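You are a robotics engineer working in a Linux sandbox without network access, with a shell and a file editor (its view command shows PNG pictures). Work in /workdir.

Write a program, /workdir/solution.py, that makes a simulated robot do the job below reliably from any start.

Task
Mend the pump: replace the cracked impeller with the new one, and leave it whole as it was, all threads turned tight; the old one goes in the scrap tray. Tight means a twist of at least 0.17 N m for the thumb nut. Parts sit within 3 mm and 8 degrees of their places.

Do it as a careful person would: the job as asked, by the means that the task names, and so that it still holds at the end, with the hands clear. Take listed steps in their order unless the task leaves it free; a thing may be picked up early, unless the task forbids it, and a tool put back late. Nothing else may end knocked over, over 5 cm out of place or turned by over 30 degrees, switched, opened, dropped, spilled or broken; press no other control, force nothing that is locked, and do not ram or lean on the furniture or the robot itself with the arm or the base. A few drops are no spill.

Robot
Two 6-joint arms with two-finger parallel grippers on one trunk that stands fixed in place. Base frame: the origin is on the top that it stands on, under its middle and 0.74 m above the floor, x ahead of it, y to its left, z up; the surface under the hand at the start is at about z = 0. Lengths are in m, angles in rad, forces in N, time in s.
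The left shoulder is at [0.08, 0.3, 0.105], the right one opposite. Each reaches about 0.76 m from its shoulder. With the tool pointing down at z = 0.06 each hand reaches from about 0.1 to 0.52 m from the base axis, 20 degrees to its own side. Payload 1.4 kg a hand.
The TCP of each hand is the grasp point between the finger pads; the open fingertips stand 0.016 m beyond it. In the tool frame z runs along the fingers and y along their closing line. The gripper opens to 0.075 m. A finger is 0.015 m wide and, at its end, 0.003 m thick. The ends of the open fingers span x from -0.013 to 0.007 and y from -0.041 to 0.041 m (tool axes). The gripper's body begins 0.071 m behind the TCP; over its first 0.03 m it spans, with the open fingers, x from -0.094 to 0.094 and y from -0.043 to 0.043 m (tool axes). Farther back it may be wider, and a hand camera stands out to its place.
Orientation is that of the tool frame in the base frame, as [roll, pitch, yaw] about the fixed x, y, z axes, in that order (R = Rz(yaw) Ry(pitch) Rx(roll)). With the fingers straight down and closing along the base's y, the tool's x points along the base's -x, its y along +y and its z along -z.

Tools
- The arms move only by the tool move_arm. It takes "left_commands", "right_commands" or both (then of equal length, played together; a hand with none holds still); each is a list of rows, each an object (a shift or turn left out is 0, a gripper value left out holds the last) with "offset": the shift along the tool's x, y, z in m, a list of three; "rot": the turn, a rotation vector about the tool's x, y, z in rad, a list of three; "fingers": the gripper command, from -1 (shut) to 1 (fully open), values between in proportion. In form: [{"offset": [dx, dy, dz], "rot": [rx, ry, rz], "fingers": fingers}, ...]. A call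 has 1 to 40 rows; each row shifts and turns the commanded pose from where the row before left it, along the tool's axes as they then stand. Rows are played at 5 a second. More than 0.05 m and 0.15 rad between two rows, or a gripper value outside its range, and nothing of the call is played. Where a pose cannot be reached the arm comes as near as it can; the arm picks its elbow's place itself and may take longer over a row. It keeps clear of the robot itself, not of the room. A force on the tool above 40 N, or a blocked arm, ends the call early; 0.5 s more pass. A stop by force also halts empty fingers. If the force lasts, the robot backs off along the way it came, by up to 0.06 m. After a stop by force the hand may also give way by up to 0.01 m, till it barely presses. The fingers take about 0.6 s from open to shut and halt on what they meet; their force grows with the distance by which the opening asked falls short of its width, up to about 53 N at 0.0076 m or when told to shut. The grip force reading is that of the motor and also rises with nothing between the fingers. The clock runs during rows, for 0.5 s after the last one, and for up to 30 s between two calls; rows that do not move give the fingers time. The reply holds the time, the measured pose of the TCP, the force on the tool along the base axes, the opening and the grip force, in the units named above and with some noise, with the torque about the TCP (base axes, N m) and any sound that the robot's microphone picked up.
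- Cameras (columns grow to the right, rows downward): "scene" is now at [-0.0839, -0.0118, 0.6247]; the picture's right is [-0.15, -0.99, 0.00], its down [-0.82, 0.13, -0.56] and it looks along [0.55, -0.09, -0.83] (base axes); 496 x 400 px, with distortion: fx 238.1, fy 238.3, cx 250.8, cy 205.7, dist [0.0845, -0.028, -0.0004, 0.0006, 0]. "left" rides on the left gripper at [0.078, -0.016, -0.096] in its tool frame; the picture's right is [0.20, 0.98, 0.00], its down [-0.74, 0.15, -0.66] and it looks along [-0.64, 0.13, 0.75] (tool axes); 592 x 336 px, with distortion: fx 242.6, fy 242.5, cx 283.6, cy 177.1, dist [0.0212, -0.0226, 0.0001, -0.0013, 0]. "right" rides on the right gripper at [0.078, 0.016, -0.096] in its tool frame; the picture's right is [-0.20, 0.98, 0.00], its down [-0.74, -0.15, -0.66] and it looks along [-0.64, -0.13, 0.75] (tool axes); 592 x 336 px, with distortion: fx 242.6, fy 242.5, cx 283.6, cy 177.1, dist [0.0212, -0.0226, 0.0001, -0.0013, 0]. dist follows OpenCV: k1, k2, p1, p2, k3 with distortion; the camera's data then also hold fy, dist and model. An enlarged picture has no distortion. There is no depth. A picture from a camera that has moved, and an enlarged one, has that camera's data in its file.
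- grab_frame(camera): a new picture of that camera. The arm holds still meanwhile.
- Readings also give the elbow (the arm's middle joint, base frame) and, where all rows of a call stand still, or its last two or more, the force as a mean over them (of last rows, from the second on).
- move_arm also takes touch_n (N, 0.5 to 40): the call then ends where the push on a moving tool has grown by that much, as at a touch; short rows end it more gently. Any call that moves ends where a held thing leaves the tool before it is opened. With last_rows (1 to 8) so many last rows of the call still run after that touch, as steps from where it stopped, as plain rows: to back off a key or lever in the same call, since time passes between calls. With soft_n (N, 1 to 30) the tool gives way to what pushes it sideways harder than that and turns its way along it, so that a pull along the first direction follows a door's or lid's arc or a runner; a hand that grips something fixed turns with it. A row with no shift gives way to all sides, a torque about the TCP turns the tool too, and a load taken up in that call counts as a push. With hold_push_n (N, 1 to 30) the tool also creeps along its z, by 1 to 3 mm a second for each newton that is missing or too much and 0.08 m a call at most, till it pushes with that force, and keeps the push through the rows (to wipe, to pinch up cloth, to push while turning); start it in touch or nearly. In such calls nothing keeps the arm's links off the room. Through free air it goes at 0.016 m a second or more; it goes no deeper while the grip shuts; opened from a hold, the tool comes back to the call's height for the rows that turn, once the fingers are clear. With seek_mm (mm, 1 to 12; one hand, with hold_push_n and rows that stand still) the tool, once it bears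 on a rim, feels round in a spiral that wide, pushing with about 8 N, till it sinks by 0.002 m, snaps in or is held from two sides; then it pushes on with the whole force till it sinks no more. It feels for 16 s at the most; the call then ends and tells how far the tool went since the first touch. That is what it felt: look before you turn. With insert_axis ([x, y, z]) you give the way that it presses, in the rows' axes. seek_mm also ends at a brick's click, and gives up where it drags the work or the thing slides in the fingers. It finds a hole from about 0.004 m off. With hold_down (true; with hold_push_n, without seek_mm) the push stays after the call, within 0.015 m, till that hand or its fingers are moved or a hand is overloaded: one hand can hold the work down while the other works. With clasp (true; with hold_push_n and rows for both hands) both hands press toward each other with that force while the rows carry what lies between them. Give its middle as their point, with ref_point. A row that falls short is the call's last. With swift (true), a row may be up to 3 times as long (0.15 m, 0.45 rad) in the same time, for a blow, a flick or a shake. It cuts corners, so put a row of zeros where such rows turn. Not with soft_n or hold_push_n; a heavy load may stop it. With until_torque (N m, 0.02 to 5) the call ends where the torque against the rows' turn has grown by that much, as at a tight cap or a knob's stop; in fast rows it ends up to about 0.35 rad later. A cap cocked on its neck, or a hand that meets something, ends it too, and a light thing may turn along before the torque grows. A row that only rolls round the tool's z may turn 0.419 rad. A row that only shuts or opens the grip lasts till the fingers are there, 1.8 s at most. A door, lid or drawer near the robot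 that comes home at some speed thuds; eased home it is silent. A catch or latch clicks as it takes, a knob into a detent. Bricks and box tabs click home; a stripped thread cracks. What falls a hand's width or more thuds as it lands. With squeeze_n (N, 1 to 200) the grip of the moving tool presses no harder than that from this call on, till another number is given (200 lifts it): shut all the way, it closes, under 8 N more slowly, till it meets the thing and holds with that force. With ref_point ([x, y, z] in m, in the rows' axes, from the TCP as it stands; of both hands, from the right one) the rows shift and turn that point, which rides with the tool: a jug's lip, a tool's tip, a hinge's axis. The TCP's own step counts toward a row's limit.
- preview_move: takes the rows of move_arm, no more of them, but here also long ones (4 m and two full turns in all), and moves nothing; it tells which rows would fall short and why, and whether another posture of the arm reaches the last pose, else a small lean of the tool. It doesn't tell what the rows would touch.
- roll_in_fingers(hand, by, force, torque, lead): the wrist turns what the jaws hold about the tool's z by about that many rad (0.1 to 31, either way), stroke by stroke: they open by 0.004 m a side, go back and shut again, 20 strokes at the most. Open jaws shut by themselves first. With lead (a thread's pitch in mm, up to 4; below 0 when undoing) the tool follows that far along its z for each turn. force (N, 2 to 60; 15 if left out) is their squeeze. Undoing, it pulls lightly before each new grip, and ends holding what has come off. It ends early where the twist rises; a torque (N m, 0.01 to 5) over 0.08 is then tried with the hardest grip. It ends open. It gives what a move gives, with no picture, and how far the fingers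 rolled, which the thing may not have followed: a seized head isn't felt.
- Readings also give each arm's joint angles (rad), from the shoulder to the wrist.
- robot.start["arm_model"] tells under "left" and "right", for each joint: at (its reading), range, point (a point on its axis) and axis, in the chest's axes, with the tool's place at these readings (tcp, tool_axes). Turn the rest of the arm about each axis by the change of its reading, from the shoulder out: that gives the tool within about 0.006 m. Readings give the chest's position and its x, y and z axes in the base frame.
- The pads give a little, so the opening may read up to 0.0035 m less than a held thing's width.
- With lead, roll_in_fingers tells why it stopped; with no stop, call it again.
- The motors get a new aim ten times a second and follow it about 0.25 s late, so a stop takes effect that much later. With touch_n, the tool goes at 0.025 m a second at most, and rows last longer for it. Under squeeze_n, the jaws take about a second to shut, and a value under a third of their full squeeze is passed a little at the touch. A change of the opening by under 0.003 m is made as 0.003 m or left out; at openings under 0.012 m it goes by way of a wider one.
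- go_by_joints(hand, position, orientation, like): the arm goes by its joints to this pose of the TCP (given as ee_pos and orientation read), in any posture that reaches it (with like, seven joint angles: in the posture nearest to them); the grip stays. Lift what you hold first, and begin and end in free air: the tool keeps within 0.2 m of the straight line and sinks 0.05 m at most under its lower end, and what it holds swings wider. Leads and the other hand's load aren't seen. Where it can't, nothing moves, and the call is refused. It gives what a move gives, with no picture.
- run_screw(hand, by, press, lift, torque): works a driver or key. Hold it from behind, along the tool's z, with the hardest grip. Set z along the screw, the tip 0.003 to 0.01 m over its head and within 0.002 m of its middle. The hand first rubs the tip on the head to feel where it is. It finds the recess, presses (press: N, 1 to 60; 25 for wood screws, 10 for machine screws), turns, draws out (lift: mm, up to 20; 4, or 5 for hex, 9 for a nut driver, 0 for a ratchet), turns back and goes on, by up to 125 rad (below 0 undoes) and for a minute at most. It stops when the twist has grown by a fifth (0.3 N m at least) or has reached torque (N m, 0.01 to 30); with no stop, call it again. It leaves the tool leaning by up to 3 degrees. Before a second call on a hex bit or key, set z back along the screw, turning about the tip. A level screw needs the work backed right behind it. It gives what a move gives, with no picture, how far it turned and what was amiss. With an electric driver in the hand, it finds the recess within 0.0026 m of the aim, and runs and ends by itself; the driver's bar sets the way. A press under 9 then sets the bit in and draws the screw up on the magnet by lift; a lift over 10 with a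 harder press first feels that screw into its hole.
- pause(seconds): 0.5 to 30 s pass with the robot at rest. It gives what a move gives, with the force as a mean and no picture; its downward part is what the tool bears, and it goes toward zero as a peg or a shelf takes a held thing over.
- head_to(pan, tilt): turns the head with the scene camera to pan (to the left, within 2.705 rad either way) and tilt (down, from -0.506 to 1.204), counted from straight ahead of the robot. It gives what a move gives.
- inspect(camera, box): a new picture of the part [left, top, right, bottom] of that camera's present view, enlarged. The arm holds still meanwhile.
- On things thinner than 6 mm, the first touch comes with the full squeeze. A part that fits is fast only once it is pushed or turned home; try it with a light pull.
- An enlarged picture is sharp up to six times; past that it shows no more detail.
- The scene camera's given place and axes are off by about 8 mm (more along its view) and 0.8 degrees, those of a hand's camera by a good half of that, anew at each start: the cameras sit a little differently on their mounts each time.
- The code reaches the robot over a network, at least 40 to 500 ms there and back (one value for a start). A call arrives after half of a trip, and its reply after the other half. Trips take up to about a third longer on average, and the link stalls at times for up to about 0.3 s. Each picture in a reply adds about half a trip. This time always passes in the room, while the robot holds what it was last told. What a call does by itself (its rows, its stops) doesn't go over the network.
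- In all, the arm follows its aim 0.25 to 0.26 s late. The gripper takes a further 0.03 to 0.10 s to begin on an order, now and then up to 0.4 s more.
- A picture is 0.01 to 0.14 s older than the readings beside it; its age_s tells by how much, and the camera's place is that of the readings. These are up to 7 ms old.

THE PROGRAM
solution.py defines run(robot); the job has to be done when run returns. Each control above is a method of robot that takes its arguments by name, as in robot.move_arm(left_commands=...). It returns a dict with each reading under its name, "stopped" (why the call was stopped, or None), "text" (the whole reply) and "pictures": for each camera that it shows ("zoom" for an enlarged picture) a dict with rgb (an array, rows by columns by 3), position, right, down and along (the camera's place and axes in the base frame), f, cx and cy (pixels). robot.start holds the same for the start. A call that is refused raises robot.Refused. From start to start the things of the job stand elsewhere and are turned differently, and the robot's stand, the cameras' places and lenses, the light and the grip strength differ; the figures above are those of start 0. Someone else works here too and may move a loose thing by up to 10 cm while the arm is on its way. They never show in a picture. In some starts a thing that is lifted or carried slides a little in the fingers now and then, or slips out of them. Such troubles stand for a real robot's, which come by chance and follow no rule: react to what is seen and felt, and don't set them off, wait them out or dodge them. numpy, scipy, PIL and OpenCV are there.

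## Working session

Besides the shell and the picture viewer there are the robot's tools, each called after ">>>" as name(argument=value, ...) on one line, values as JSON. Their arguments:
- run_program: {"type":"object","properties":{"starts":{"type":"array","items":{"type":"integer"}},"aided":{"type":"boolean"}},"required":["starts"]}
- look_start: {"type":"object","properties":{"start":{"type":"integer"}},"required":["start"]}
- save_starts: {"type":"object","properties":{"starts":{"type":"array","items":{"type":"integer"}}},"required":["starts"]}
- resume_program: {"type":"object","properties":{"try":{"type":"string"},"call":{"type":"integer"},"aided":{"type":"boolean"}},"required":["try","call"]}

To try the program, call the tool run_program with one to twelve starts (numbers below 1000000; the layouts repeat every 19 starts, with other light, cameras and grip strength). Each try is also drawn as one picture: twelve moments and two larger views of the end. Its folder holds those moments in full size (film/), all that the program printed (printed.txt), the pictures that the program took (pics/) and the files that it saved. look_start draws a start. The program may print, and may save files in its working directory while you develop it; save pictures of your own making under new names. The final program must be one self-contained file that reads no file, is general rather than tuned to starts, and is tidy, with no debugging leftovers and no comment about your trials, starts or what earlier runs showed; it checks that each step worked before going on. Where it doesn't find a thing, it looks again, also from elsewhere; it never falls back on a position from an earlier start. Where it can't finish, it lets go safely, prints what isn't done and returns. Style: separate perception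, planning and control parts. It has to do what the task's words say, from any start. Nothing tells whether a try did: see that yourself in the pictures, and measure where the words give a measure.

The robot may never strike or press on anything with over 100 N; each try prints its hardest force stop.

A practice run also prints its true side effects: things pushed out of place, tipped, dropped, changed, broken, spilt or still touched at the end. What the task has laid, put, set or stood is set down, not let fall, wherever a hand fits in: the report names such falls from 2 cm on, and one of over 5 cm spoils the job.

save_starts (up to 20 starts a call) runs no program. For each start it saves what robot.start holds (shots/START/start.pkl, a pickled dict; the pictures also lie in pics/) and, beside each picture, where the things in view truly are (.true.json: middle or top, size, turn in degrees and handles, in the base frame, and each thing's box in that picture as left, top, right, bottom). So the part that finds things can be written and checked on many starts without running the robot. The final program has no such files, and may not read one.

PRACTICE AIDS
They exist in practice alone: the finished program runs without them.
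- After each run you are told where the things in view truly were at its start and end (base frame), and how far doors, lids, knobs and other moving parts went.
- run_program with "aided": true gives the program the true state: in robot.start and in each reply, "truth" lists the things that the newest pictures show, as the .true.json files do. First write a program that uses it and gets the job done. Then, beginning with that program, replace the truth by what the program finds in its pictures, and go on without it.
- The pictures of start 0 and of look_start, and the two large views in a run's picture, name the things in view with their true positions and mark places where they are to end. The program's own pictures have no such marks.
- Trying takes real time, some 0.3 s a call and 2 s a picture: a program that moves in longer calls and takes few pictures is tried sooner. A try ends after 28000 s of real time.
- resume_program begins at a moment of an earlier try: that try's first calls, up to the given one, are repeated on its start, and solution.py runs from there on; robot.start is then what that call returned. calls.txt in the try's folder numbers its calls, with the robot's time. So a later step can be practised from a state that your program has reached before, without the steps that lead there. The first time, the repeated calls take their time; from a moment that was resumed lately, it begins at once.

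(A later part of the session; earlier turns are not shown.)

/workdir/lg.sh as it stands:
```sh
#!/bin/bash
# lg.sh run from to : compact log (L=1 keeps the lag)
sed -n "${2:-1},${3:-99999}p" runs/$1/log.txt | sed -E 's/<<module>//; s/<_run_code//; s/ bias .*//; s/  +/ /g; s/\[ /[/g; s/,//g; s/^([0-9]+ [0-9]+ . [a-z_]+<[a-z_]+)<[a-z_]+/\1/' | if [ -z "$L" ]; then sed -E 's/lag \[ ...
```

```bash
cd /workdir; n=$(grep -n "PRINT" runs/029_start14/log.txt | head -1 | cut -d: -f1); W=150 ./lg.sh 029_start14 $((n-16)) $((n+22)) | grep -v "^ *File\|^ *\^\|~~"; echo; n=$(grep -n "PRINT.*slipped" runs/029_start6/log.txt | head -1 | cut -d: -f1); W=150 ./lg.sh 029_start6 $((n-12)) $((n+14))
```

```text
107 212 r regrip<unscrew [305.5 -8.4 109.0] [0.2 -0.2] roll -2.00 f [2.1 1.5 1.3] mz 0.0 w 0.0338
 fit 23 sight_pump<gauge<regrip 0.75 127 at [326.4 -43.6 0.2] by [-0.4 0.0 0.2] [-0.1 -0.0 0.1] 0.1s
 corrected [0.5 -0.1 -0.2] [0.1 0.0 -0.1]
 fit 24 gauge<regrip<unscrew 0.70 64 at [304.8 -8.7 82.5] by [-0.9 -0.2 -1.0] [0.1 -0.2 -0.0] 0.0s
109 214 r shut<close_on [304.9 -8.9 108.3] [-0.2 -0.2] roll -2.01 f [-0.3 -1.4 -0.2] mz -0.01 w 0.0216
 T thumb nut (0.309 -0.012 0.09) 38.0 0
110 217 r wind<unscrew [307.0 -9.4 110.0] [0.5 -0.5] roll 2.00 f [1.7 1.8 3.5] mz -0.01 w 0.0216 part [307.3 -9.7 84.3]
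 T thumb nut (0.308 -0.012 0.096) 38.0 0
111 218 r move<lifts_off [306.5 -10.2 115.9] [-0.1 -0.3] roll 2.00 f [-2.0 -3.4 -3.8] mz 0.01 w 0.0216 part [306.5 -10.4 90.2]
 T thumb nut (0.308 -0.011 0.101) 38.0 0
112 219 r slide<lifts_off [306.8 -9.2 120.8] [-0.0 -0.1] roll 2.00 f [-1.0 -0.5 -1.0] mz 0.03 w 0.0216 part [306.9 -9.3 95.0]
113 220 r relax<slide [305.8 -8.8 120.7] [0.0 -0.2] roll 2.00 f [1.1 0.3 -0.1] mz 0.01 w 0.0216 part [305.8 -8.9 94.9]
 T thumb nut (0.22 0.035 0.011) -57.0 51
!! 115 move_arm stopped in row 14 (right hand): the held thing left the tool; the commanded pose is now the measured one stopped in row 14 (right hand
 T thumb nut (0.219 0.036 0.01) -57.0 52
116 227 r travel<carry_over [208.8 30.1 45.3] [0.4 0.5] roll -0.00 f [-0.4 1.5 0.1] mz -0.05 w 0.0
PRINT the thumb nut 2 slipped out of the fingers; trying again
117 228 r let_go<free_hands [209.0 30.0 45.3] [0.4 0.5] roll -0.00 f [-0.4 0.5 -0.7] mz -0.02 w 0.0341
118 230 r move<free_hands [208.5 28.8 68.3] [0.2 0.2] roll -0.00 f [0.5 0.0 -1.5] mz 0.03 w 0.0341
 fit 25 spot<search 0.32 64 at [217.7 37.7 -10.4] by [5.0 2.2 -10.4] [-2.1 0.6 0.0] 0.1s
 fit 26 spot<search 0.37 64 at [258.4 15.6 26.3] by [-7.5 -5.6 11.3] [-0.8 -3.3 -0.0] 0.1s
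 fit 27 spot<search 0.32 64 at [335.8 3.9 10.4] by [-12.0 -15.8 -4.6] [1.7 -0.7 -0.0] 0.1s
124 237 r travel<go_home [395.7 -295.1 125.2] [-1.1 0.4] roll -0.03 f [-1.3 1.0 -0.3] mz 0.03 w 0.0341
 fit 28 spot<search 0.27 64 at [212.0 35.6 -0.0] by [6.5 -1.3 -0.0] [-0.0 0.0 0.0] 0.1s
 fit 29 spot<search 0.23 64 at [266.1 27.9 15.0] by [1.7 -0.4 0.0] [0.0 0.0 -0.0] 0.1s
 fit 30 spot<search 0.25 64 at [363.6 29.4 15.0] by [24.4 2.5 0.0] [0.0 -0.0 -0.0] 0.1s
 fit 31 find_camera<meet_pump<lookouts 0.92 142 at [388.5 288.4 127.4] by [-8.1 -6.8 5.5] [0.1 -0.1 -0.2] 0.4s
131 244 l travel<meet_pump [300.7 -11.9 143.6] [-0.1 -0.0] roll 1.90 f [-1.4 0.7 -1.5] mz 0.02 w 0.0749
 fit 32 sight_pump<meet_pump<lookouts 0.81 211 at [326.7 -49.8 3.7] by [-0.1 -6.2 3.7] [-1.1 1.1 -0.4] 0.4s
 corrected [-2.7 3.4 -3.5] [1.1 -1.1 0.4]
 fit 33 sight_pump<meet_pump<lookouts 0.80 207 at [326.7 -43.6 -0.1] by [-0.1 0.0 -0.1] [0.0 0.1 0.0] 0.1s
 corrected [-0.1 -0.0 0.0] [-0.0 -0.1 -0.0]
135 249 l travel<lookouts [170.4 60.3 136.4] [-0.4 -0.1] roll -0.00 f [1.0 -1.0 2.0] mz 0.01 w 0.0749
 fit 34 spot<search 0.30 64 at [217.3 35.0 -15.4] by [-1.0 -8.6 -15.4] [-1.7 2.2 0.0] 0.1s
 fit 35 spot<search 0.22 64 at [295.5 -31.6 19.2] by [6.7 -20.6 4.2] [-1.9 0.9 -0.0] 0.1s
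 fit 36 spot<search 0.22 64 at [253.7 -3.5 -0.4] by [-0.6 4.6 -0.4] [-0.6 0.5 -0.0] 0.1s
141 254 l travel<lookouts [287.6 61.3 134.4] [0.4 0.1] roll 0.01 f [-1.8 2.6 -1.0] mz 0.02 w 0.0749
 fit 37 spot<search 0.23 49 at [219.8 39.9 -20.3] by [0.8 -5.2 -20.3] [2.5 -4.7 0.1] 0.1s
 fit 38 spot<search 0.38 64 at [316.4 15.9 21.4] by [-0.3 1.0 6.4] [-2.1 1.4 0.0] 0.1s

=== STEP 10 screw on thumb nut 3
426 731 l travel<pick_up [209.1 46.5 64.9] [-0.1 0.0] roll -1.14 f [-0.3 0.7 0.6] mz -0.03 w 0.0426
 fit 107 regard<pick_up<fetch 1.00 64 at [211.6 44.0 0.9] by [1.0 -1.7 1.2] [0.0 0.1 -0.0] 0.1s
429 734 l travel<pick_up [212.7 44.6 40.6] [0.1 -0.3] roll -1.15 f [-0.4 -1.1 -0.3] mz 0.0 w 0.0426
 fit 108 regard<pick_up<fetch 0.81 64 at [212.2 45.0 1.0] by [0.6 0.9 0.1] [-0.0 0.1 0.0] 0.1s
431 735 l move<grip [211.7 44.5 24.8] [-0.1 -0.2] roll -1.14 f [-0.4 -0.4 0.8] mz -0.05 w 0.0426
432 737 l shut<close_on [211.4 44.3 25.0] [-0.1 -0.1] roll -1.14 f [0.4 0.0 -0.6] mz -0.04 w 0.0213
 T thumb nut (0.224 0.045 0.021) -137.0 0
433 738 l move<pick_up [211.0 45.5 37.8] [-0.2 0.1] roll -1.14 f [-1.8 1.7 -2.9] mz -0.04 w 0.0213 part [211.5 46.5 13.8]
 T thumb nut (0.225 0.044 0.008) -138.0 0
!! 435 move_arm stopped in row 7 (left hand): the held thing left the tool; the commanded pose is now the measured one stopped in row 7 (left hand): t
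436 742 l travel<mate [222.4 38.2 131.9] [-0.1 -0.0] roll -0.84 f [0.1 0.4 -0.3] mz 0.01 w 0.0
PRINT the thumb nut 3 slipped out of the fingers; trying again
437 743 l let_go<free_hands [222.3 38.1 131.9] [-0.1 -0.0] roll -0.84 f [0.5 -0.2 0.7] mz 0.0 w 0.0339
438 745 l move<free_hands [222.2 39.4 156.4] [-0.2 0.1] roll -0.84 f [-2.2 4.2 -2.9] mz 0.02 w 0.0339
 fit 109 spot<search 0.93 64 at [213.4 47.0 2.0] by [-0.1 -0.3 2.0] [-0.4 -0.4 -0.0] 0.1s
442 749 l travel<pick_up [211.5 46.6 65.4] [-0.0 0.1] roll -1.14 f [0.2 -0.9 1.0] mz 0.02 w 0.0431
 fit 110 regard<pick_up<fetch 0.99 64 at [212.3 45.1 1.0] by [-1.1 -1.9 -1.0] [0.1 0.2 -0.0] 0.1s
445 752 l travel<pick_up [213.2 44.1 41.5] [-0.0 0.1] roll -1.15 f [-0.5 -0.7 1.0] mz 0.06 w 0.0431
 fit 111 regard<pick_up<fetch 0.72 64 at [212.6 45.4 1.0] by [0.2 0.4 0.0] [0.1 0.3 -0.0] 0.1s
447 754 l move<grip [212.8 44.4 38.4] [0.0 -0.1] roll -1.14 f [-0.7 -1.1 1.1] mz 0.0 w 0.0431
448 755 l move<grip [212.1 45.1 25.2] [0.1 -0.1] roll -1.14 f [0.1 -0.6 1.4] mz 0.01 w 0.0431
449 756 l shut<close_on [211.8 45.0 25.1] [0.0 -0.1] roll -1.14 f [0.0 0.5 -0.3] mz 0.05 w 0.0213
 T thumb nut (0.225 0.045 0.02) -138.0 0
450 758 l move<pick_up [211.6 45.3 37.1] [-0.2 0.3] roll -1.14 f [0.0 0.6 -1.9] mz -0.01 w 0.0213 part [212.0 46.1 12.9]
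 T thumb nut (0.308 -0.034 0.106) 32.0 1
452 763 l travel<mate [298.1 -29.9 121.6] [-0.1 0.2] roll 1.75 f [3.2 -2.7 1.0] mz -0.02 w 0.0213 part [297.5 -30.4 97.5]
```

View /workdir/runs/029_start14/film.png

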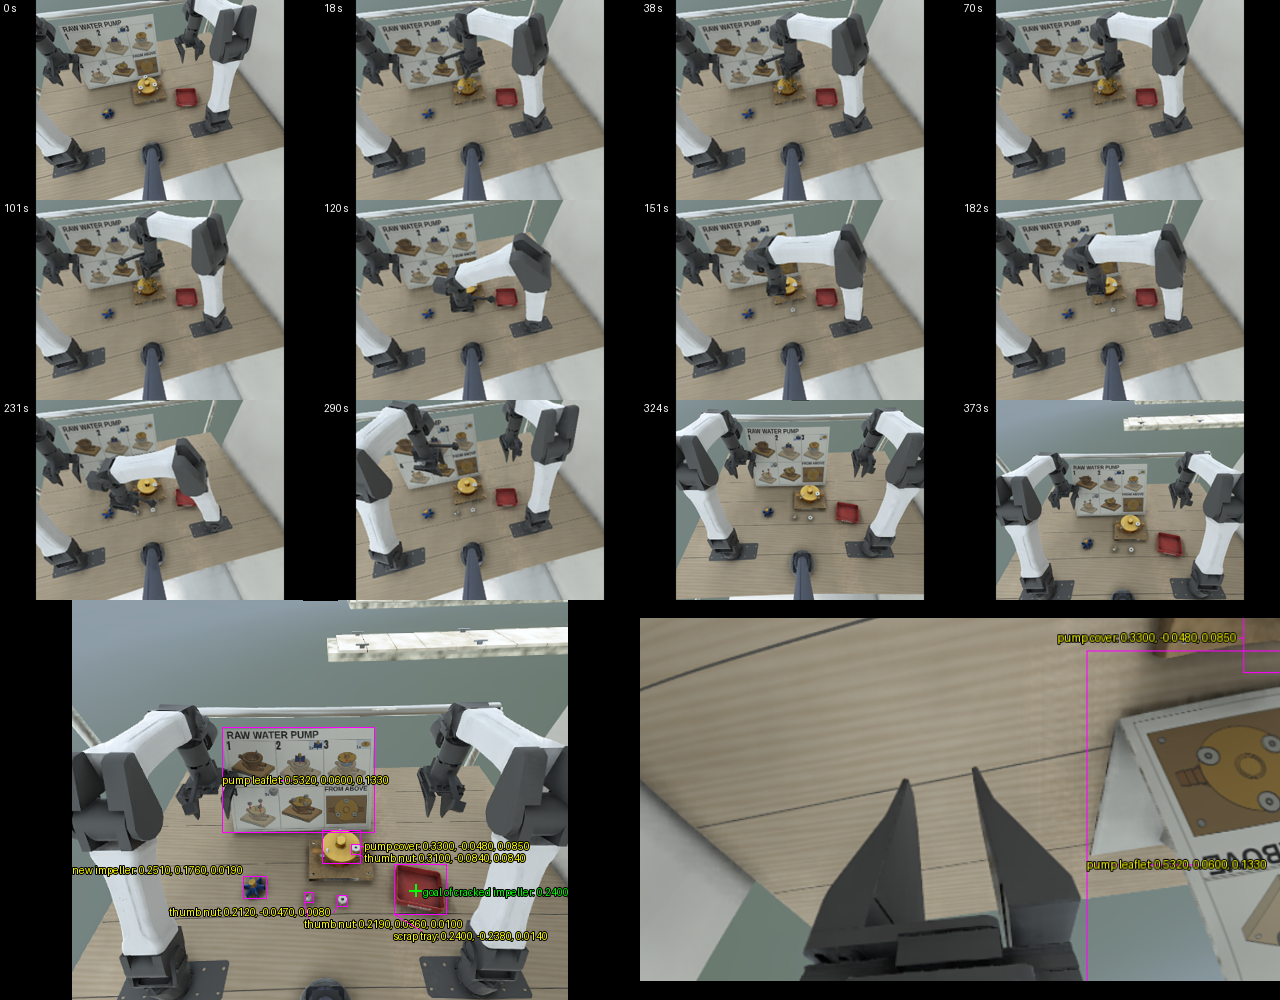

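```bash
cd /workdir; a=$(grep -n "=== STEP 10" runs/029_start8/log.txt | cut -d: -f1); W=150 ./lg.sh 029_start8 $((a+8)) $((a+100)) | grep -v "corrected\|sight_pump" | sed -E 's/ f \[[^]]*\]//; s/ by .*//' | head -75
```

```text
 T thumb nut (0.218 -0.013 0.008) -96.0 1
463 813 l shut<close_on [212.8 -14.3 27.9] [-0.1 0.1] roll -0.00 mz 0.0 w 0.0218
 T thumb nut (0.218 -0.012 0.019) -96.0 1
464 814 l move<pick_up [212.4 -12.6 39.7] [-0.3 0.5] roll -0.01 mz 0.0 w 0.0218 part [212.5 -12.8 13.6]
 T thumb nut (0.308 0.016 0.107) 19.0 1
466 819 l travel<mate [305.1 16.1 124.0] [-0.1 0.2] roll 1.75 mz -0.02 w 0.0218 part [305.4 16.6 97.9]
 fit 117 regard_grip<hover<mate 0.90 43 at [304.8 15.6 97.7]
 T thumb nut (0.308 0.016 0.104) 9.0 1
468 821 l settle<hover [303.6 14.7 119.4] [1.0 -0.3] roll 1.58 mz 0.0 w 0.0218 part [304.6 15.1 94.6]
 fit 119 regard_grip<hover<mate 0.95 43 at [304.8 15.5 95.1]
 T thumb nut (0.309 0.016 0.103) 11.0 1
470 823 l settle<hover [303.9 14.0 119.2] [0.9 -0.3] roll 1.60 mz -0.01 w 0.0218 part [304.7 14.7 94.2]
 T thumb nut (0.308 0.016 0.1) 10.0 0
471 824 l settle<hover [304.4 14.9 116.3] [-0.4 -0.6] roll 1.60 mz 0.04 w 0.0218 part [304.7 15.4 91.4]
 T thumb nut (0.309 0.015 0.1) 11.0 0
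472 825 l settle<hover [304.0 13.8 117.0] [-0.1 -0.6] roll 1.61 mz -0.05 w 0.0218 part [304.4 14.3 92.0]
 T thumb nut (0.31 0.016 0.102) 11.0 0
473 827 l settle<hover [305.0 14.4 118.2] [0.3 -0.5] roll 1.61 mz -0.01 w 0.0218 part [305.6 14.9 93.3]
 T thumb nut (0.309 0.017 0.102) 11.0 0
474 828 l settle<hover [304.7 14.6 118.1] [0.2 -0.6] roll 1.61 mz -0.02 w 0.0218 part [305.2 15.1 93.2]
 fit 121 regard_grip<hover<mate 0.95 43 at [305.9 15.8 92.6]
 T thumb nut (0.308 0.016 0.102) 4.0 1
476 830 l settle<hover [303.4 15.1 117.7] [0.6 -1.6] roll 1.48 mz 0.03 w 0.0218 part [304.3 15.3 92.6]
 T thumb nut (0.31 0.017 0.102) 5.0 1
477 831 l settle<hover [305.3 15.1 117.3] [1.0 -1.1] roll 1.51 mz 0.0 w 0.0218 part [306.3 15.6 92.3]
 T thumb nut (0.309 0.016 0.102) 5.0 1
478 832 l settle<hover [304.4 15.3 117.6] [0.7 -1.4] roll 1.50 mz 0.04 w 0.0218 part [305.3 15.6 92.5]
 fit 123 regard_grip<hover<mate 0.95 43 at [305.7 15.7 92.1]
 T thumb nut (0.31 0.016 0.09) 5.0 0
480 835 l dip<mate [305.5 14.8 105.7] [-0.4 -0.0] roll 1.50 mz -0.01 w 0.0218 part [306.0 16.0 80.2]
481 836 l shut<mate [305.8 15.1 105.9] [-0.3 -0.1] roll 1.50 mz 0.03 w 0.0218 part [306.3 16.3 80.4]
 T thumb nut (0.309 0.017 0.09) 5.0 0
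482 838 l slide<press_home [306.4 15.9 105.7] [0.3 -1.6] roll 1.50 mz -0.01 w 0.0218 part [307.2 16.4 80.2]
483 838 l relax<slide [306.2 15.9 105.7] [0.4 -1.6] roll 1.50 mz 0.02 w 0.0218 part [307.0 16.4 80.2]
 fit 125 regard_grip<mate<screw_on 1.00 44 at [306.3 16.1 79.8]
 T thumb nut (0.309 0.016 0.089) 165.0 0
485 842 l wind<screw_on [306.8 14.5 107.2] [0.4 -0.1] roll -2.00 mz 0.07 w 0.0218 part [305.5 13.2 81.2]
 T thumb nut (0.309 0.016 0.089) 164.0 0
486 845 l regrip<screw_on [304.1 14.0 103.4] [-0.2 -0.0] roll 2.00 mz -0.07 w 0.0338
 fit 127 gauge<regrip<screw_on 0.55 64 at [305.5 15.1 80.5]
488 848 l shut<close_on [306.0 15.9 101.9] [-0.3 -0.0] roll 2.01 mz 0.02 w 0.0217
 T thumb nut (0.31 0.016 0.089) -63.0 0
489 851 l wind<screw_on [307.2 16.2 102.6] [0.3 0.4] roll -1.99 mz 0.07 w 0.0216 part [308.3 16.7 81.2]
 T thumb nut (0.309 0.016 0.089) -63.0 0
490 854 l regrip<screw_on [305.2 14.5 103.9] [-0.4 0.1] roll 2.00 mz -0.06 w 0.0336
491 856 l shut<close_on [305.6 14.9 103.2] [-0.4 0.1] roll 2.00 mz 0.04 w 0.0217
492 859 l wind<screw_on [307.3 15.6 104.1] [0.5 0.3] roll -2.00 mz 0.05 w 0.0217 part [307.5 15.7 80.7]
493 862 l regrip<screw_on [305.4 15.3 103.9] [-0.3 -0.0] roll 1.99 mz -0.01 w 0.0337
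494 864 l shut<close_on [306.0 15.3 103.1] [-0.2 0.0] roll 1.99 mz 0.01 w 0.0218
 T thumb nut (0.309 0.017 0.088) -160.0 0
495 867 l wind<screw_on [308.1 16.4 103.8] [0.5 0.3] roll -2.00 mz 0.07 w 0.0218 part [308.8 16.7 79.9]
 T thumb nut (0.309 0.016 0.088) -160.0 0
496 871 l regrip<screw_on [305.4 15.3 102.6] [-0.3 -0.1] roll 2.00 mz -0.04 w 0.0338
 fit 129 gauge<regrip<screw_on 0.67 64 at [304.7 15.2 80.8]
498 873 l shut<close_on [303.9 15.6 101.6] [-0.4 0.1] roll 2.00 mz -0.01 w 0.0217
 T thumb nut (0.309 0.016 0.087) -28.0 0
499 876 l wind<screw_on [306.2 16.7 102.6] [0.3 0.4] roll -2.00 mz 0.04 w 0.0217 part [306.2 16.8 81.8]
500 879 l regrip<screw_on [303.7 14.7 105.7] [-0.4 0.1] roll 2.00 mz -0.05 w 0.0337
501 881 l shut<close_on [303.4 15.5 104.6] [-0.4 0.2] roll 2.00 mz 0.01 w 0.0218
 T thumb nut (0.309 0.016 0.086) 103.0 0
502 884 l wind<screw_on [306.0 16.7 105.3] [0.4 0.4] roll -2.00 mz 0.08 w 0.0218 part [305.8 16.8 80.8]
503 887 l regrip<screw_on [305.6 14.8 103.5] [-0.2 -0.2] roll 1.99 mz -0.04 w 0.0338
504 889 l shut<close_on [304.8 15.8 102.3] [-0.6 0.1] roll 1.99 mz 0.01 w 0.0217
 T thumb nut (0.309 0.016 0.086) -124.0 0
505 892 l wind<screw_on [306.4 17.4 103.4] [0.3 0.3] roll -2.00 mz 0.07 w 0.0216 part [307.0 17.6 80.6]
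506 896 l regrip<screw_on [305.6 15.0 103.8] [-0.1 -0.2] roll 1.99 mz -0.05 w 0.0336
 fit 131 gauge<regrip<screw_on 0.69 64 at [304.8 15.2 79.3]
 T thumb nut (0.31 0.016 0.086) -124.0 0
508 897 l shut<close_on [304.4 16.3 103.3] [-0.4 0.2] roll 1.99 mz 0.01 w 0.0216
 T thumb nut (0.309 0.016 0.085) 7.0 0
509 900 l wind<screw_on [306.8 17.9 104.3] [0.3 0.5] roll -2.00 mz 0.06 w 0.0216 part [307.7 18.3 80.3]
510 904 l regrip<screw_on [304.9 15.0 102.7] [-0.2 -0.2] roll 2.00 mz -0.07 w 0.0336
 T thumb nut (0.31 0.016 0.085) 7.0 0
511 905 l shut<close_on [303.9 15.1 101.8] [-0.5 -0.0] roll 2.00 mz -0.06 w 0.0218
 T thumb nut (0.309 0.016 0.084) 139.0 0
```

```bash
cd /workdir; a=$(grep -n "=== STEP 10" runs/029_start8/log.txt | cut -d: -f1); b=$(grep -n "=== STEP 11" runs/029_start8/log.txt | cut -d: -f1); W=150 ./lg.sh 029_start8 $((a+100)) $b | grep "gauge<regrip<screw\|PRINT\|wind\|!!\| T " | sed -E 's/ f \[[^]]*\]//; s/ part .*//; s/\[[-0-9. ]*\] roll/roll/' | awk '/wind/{printf "w(mz %s) ",$(NF-2); next} / T /{t=$0; next} {print; print "      last" t}' | cut -c1-170 | head -70
```

```text
w(mz 0.15)  fit 133 gauge<regrip<screw_on 0.58 64 at [304.9 15.2 77.8] by [-0.2 0.0 0.4] [-0.0 -0.1 -0.0] 0.0s
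      last T thumb nut (0.31 0.016 0.084) -7.0 0
w(mz 0.18) w(mz 0.22)  fit 135 gauge<regrip<screw_on 0.65 64 at [304.8 15.2 77.3] by [-0.3 0.0 0.7] [-0.0 -0.1 -0.0] 0.0s
      last T thumb nut (0.309 0.016 0.084) -8.0 0
w(mz 0.25)  fit 137 gauge<regrip<screw_on 0.66 64 at [305.2 15.1 77.7] by [0.1 -0.0 1.0] [0.0 -0.0 -0.0] 0.0s
      last T thumb nut (0.31 0.016 0.084) -9.0 0
w(mz 0.21) w(mz 0.2)  fit 139 gauge<regrip<screw_on 0.59 64 at [305.0 15.1 78.0] by [-0.0 -0.0 1.6] [0.0 -0.0 0.0] 0.0s
      last T thumb nut (0.309 0.016 0.084) -10.0 0
w(mz 0.23)  fit 141 gauge<regrip<screw_on 0.66 64 at [305.1 15.1 77.1] by [0.0 -0.0 -0.3] [-0.0 -0.1 -0.0] 0.0s
      last T thumb nut (0.31 0.016 0.084) -10.0 0
w(mz 0.24)  fit 143 gauge<regrip<screw_on 0.62 64 at [304.9 15.2 77.7] by [-0.2 0.1 1.3] [-0.0 -0.1 -0.0] 0.0s
      last T thumb nut (0.31 0.016 0.084) -10.0 0
w(mz 0.21) w(mz 0.27)  fit 145 gauge<regrip<screw_on 0.59 64 at [305.2 15.1 77.3] by [0.2 -0.0 0.9] [-0.0 -0.0 -0.0] 0.0s
      last T thumb nut (0.309 0.016 0.084) -11.0 0
w(mz 0.23) w(mz 0.27)  fit 147 gauge<regrip<screw_on 0.65 64 at [305.2 15.1 77.5] by [0.1 -0.0 1.5] [-0.0 -0.0 0.0] 0.0s
      last T thumb nut (0.31 0.016 0.084) -12.0 0
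PRINT the thumb nut 3 does not run down its stud; trying again
      last T thumb nut (0.31 0.016 0.084) -12.0 0
w(mz 0.56)  fit 150 gauge<regrip<screw_on 0.68 64 at [305.0 15.2 77.8] by [-0.1 0.0 0.9] [-0.0 -0.1 -0.0] 0.0s
      last T thumb nut (0.309 0.016 0.084) -19.0 0
w(mz 0.32) w(mz 0.31)  fit 152 gauge<regrip<screw_on 0.66 64 at [305.1 15.1 77.7] by [0.0 -0.0 1.1] [-0.0 -0.0 -0.0] 0.0s
      last T thumb nut (0.309 0.016 0.084) -19.0 0
w(mz 0.35)  fit 154 gauge<regrip<screw_on 0.65 64 at [305.2 15.1 77.6] by [0.1 -0.0 0.6] [0.0 -0.0 -0.0] 0.0s
      last T thumb nut (0.309 0.016 0.084) -20.0 0
w(mz 0.31) w(mz 0.33)  fit 156 gauge<regrip<screw_on 0.65 64 at [305.2 15.1 78.1] by [0.1 -0.0 1.7] [0.0 -0.0 -0.0] 0.0s
      last T thumb nut (0.309 0.016 0.084) -20.0 0
w(mz 0.29)  fit 158 gauge<regrip<screw_on 0.65 64 at [305.4 15.0 77.3] by [0.4 -0.1 -0.2] [0.0 0.0 0.0] 0.0s
      last T thumb nut (0.309 0.016 0.084) -20.0 0
w(mz 0.3) w(mz 0.33)  fit 160 gauge<regrip<screw_on 0.67 64 at [305.3 15.1 77.7] by [0.2 -0.0 1.7] [-0.0 -0.0 -0.0] 0.0s
      last T thumb nut (0.309 0.016 0.084) -21.0 0
w(mz 0.35)  fit 162 gauge<regrip<screw_on 0.67 64 at [305.4 15.0 77.5] by [0.3 -0.1 0.5] [0.0 0.0 0.0] 0.0s
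      last T thumb nut (0.309 0.016 0.084) -21.0 0
w(mz 0.27) w(mz 0.3)  fit 164 gauge<regrip<screw_on 0.65 64 at [305.3 15.1 77.5] by [0.2 -0.1 1.2] [0.0 0.0 -0.0] 0.0s
      last T thumb nut (0.309 0.016 0.084) -22.0 0
w(mz 0.31)  fit 166 gauge<regrip<screw_on 0.56 64 at [305.4 15.0 77.4] by [0.3 -0.1 0.6] [0.0 0.0 0.0] 0.0s
      last T thumb nut (0.309 0.016 0.084) -22.0 0
w(mz 0.35) w(mz 0.36)  fit 168 gauge<regrip<screw_on 0.65 64 at [305.4 15.1 77.8] by [0.4 -0.1 1.6] [0.0 0.0 0.0] 0.0s
      last T thumb nut (0.309 0.016 0.084) -22.0 0
w(mz 0.32)  fit 170 gauge<regrip<screw_on 0.60 64 at [305.4 15.1 77.7] by [0.3 -0.0 0.6] [0.0 0.0 0.0] 0.0s
      last T thumb nut (0.309 0.016 0.084) -22.0 0
w(mz 0.35) w(mz 0.35)  fit 172 gauge<regrip<screw_on 0.62 64 at [305.3 15.1 77.4] by [0.2 -0.0 0.9] [-0.0 0.0 -0.0] 0.0s
      last T thumb nut (0.309 0.016 0.084) -23.0 0
w(mz 0.36)  fit 174 gauge<regrip<screw_on 0.64 64 at [305.3 15.1 77.7] by [0.3 -0.0 0.9] [0.0 0.0 0.0] 0.0s
      last T thumb nut (0.309 0.016 0.084) -23.0 0
w(mz 0.34) w(mz 0.34)  fit 176 gauge<regrip<screw_on 0.62 64 at [305.4 15.1 77.9] by [0.3 -0.1 1.5] [-0.0 0.0 0.0] 0.0s
      last T thumb nut (0.309 0.016 0.084) -23.0 0
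PRINT the thumb nut 3 does not run down its stud; trying again
      last T thumb nut (0.309 0.016 0.084) -23.0 0
!! 651 move_arm stopped in row 11 (left hand): the held thing left the tool; the commanded pose is now the measured one stopped in row 11 (left hand):
      last T thumb nut (0.309 0.016 0.084) -24.0 0
w(mz -0.04) PRINT the thumb nut 3 slipped out of the fingers; trying again
      last T thumb nut (0.309 0.016 0.084) -24.0 0
w(mz 0.02) 
```

```bash
cd /workdir; grep -h "^!!.*left the tool" runs/029_start{14,5,6}/log.txt | cut -c1-600; ls runs/029_start14 runs/029_start14/pics | head -30; sed -n 112,117p runs/029_start14/calls.txt | cut -c1-1800
```

```text
!! 115 move_arm stopped in row 14 (right hand): the held thing left the tool; the commanded pose is now the measured one stopped in row 14 (right hand): the held thing left the tool; the commanded pose is now the measured one
!! 189 move_arm stopped in row 5 (right hand): the held thing left the tool; the commanded pose is now the measured one stopped in row 5 (right hand): the held thing left the tool; the commanded pose is now the measured one
!! 435 move_arm stopped in row 7 (left hand): the held thing left the tool; the commanded pose is now the measured one stopped in row 7 (left hand): the held thing left the tool; the commanded pose is now the measured one
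runs/029_start14:
calls.txt
ck_0.pkl
ck_1.pkl
film
film.png
fits.pkl
log.txt
pics
printed.txt
solution.py

runs/029_start14/pics:
000_left.json
000_left.png
000_right.json
000_right.png
000_scene.json
000_scene.png
001_scene.json
001_scene.png
002_zoom.json
002_zoom.png
003_zoom.json
003_zoom.png
004_zoom.json
004_zoom.png
005_zoom.json
005_zoom.png
007_zoom.json
112 219.3 s move_arm
113 220.2 s move_arm
114 222.2 s go_by_joints
115 226.0 s move_arm
116 226.9 s go_by_joints
117 228.2 s move_arm
```

```bash
cd /workdir && wc -l src/* && cat mk.py
```

```text
  111 src/1_geometry.py
  537 src/2_perception.py
  181 src/3_planning.py
  244 src/4_control.py
  675 src/5_job.py
   80 src/harness.py
 1828 total
import sys,glob
src=''.join(open(f).read() for f in sorted(glob.glob('/workdir/src/[0-9]*.py')))
open('/workdir/dev/prog.py','w').write(src)
if len(sys.argv)>1:
    a=sys.argv[1]
    src+=open('/workdir/src/harness.py').read()+'\n'+(open(a).read() if a.endswith('.py') else 'def run(robot): drive(robot, %s)\n'%a)
open('/workdir/solution.py','w').write(src.rstrip('\n')+'\n')
compile(src,'solution.py','exec')
```

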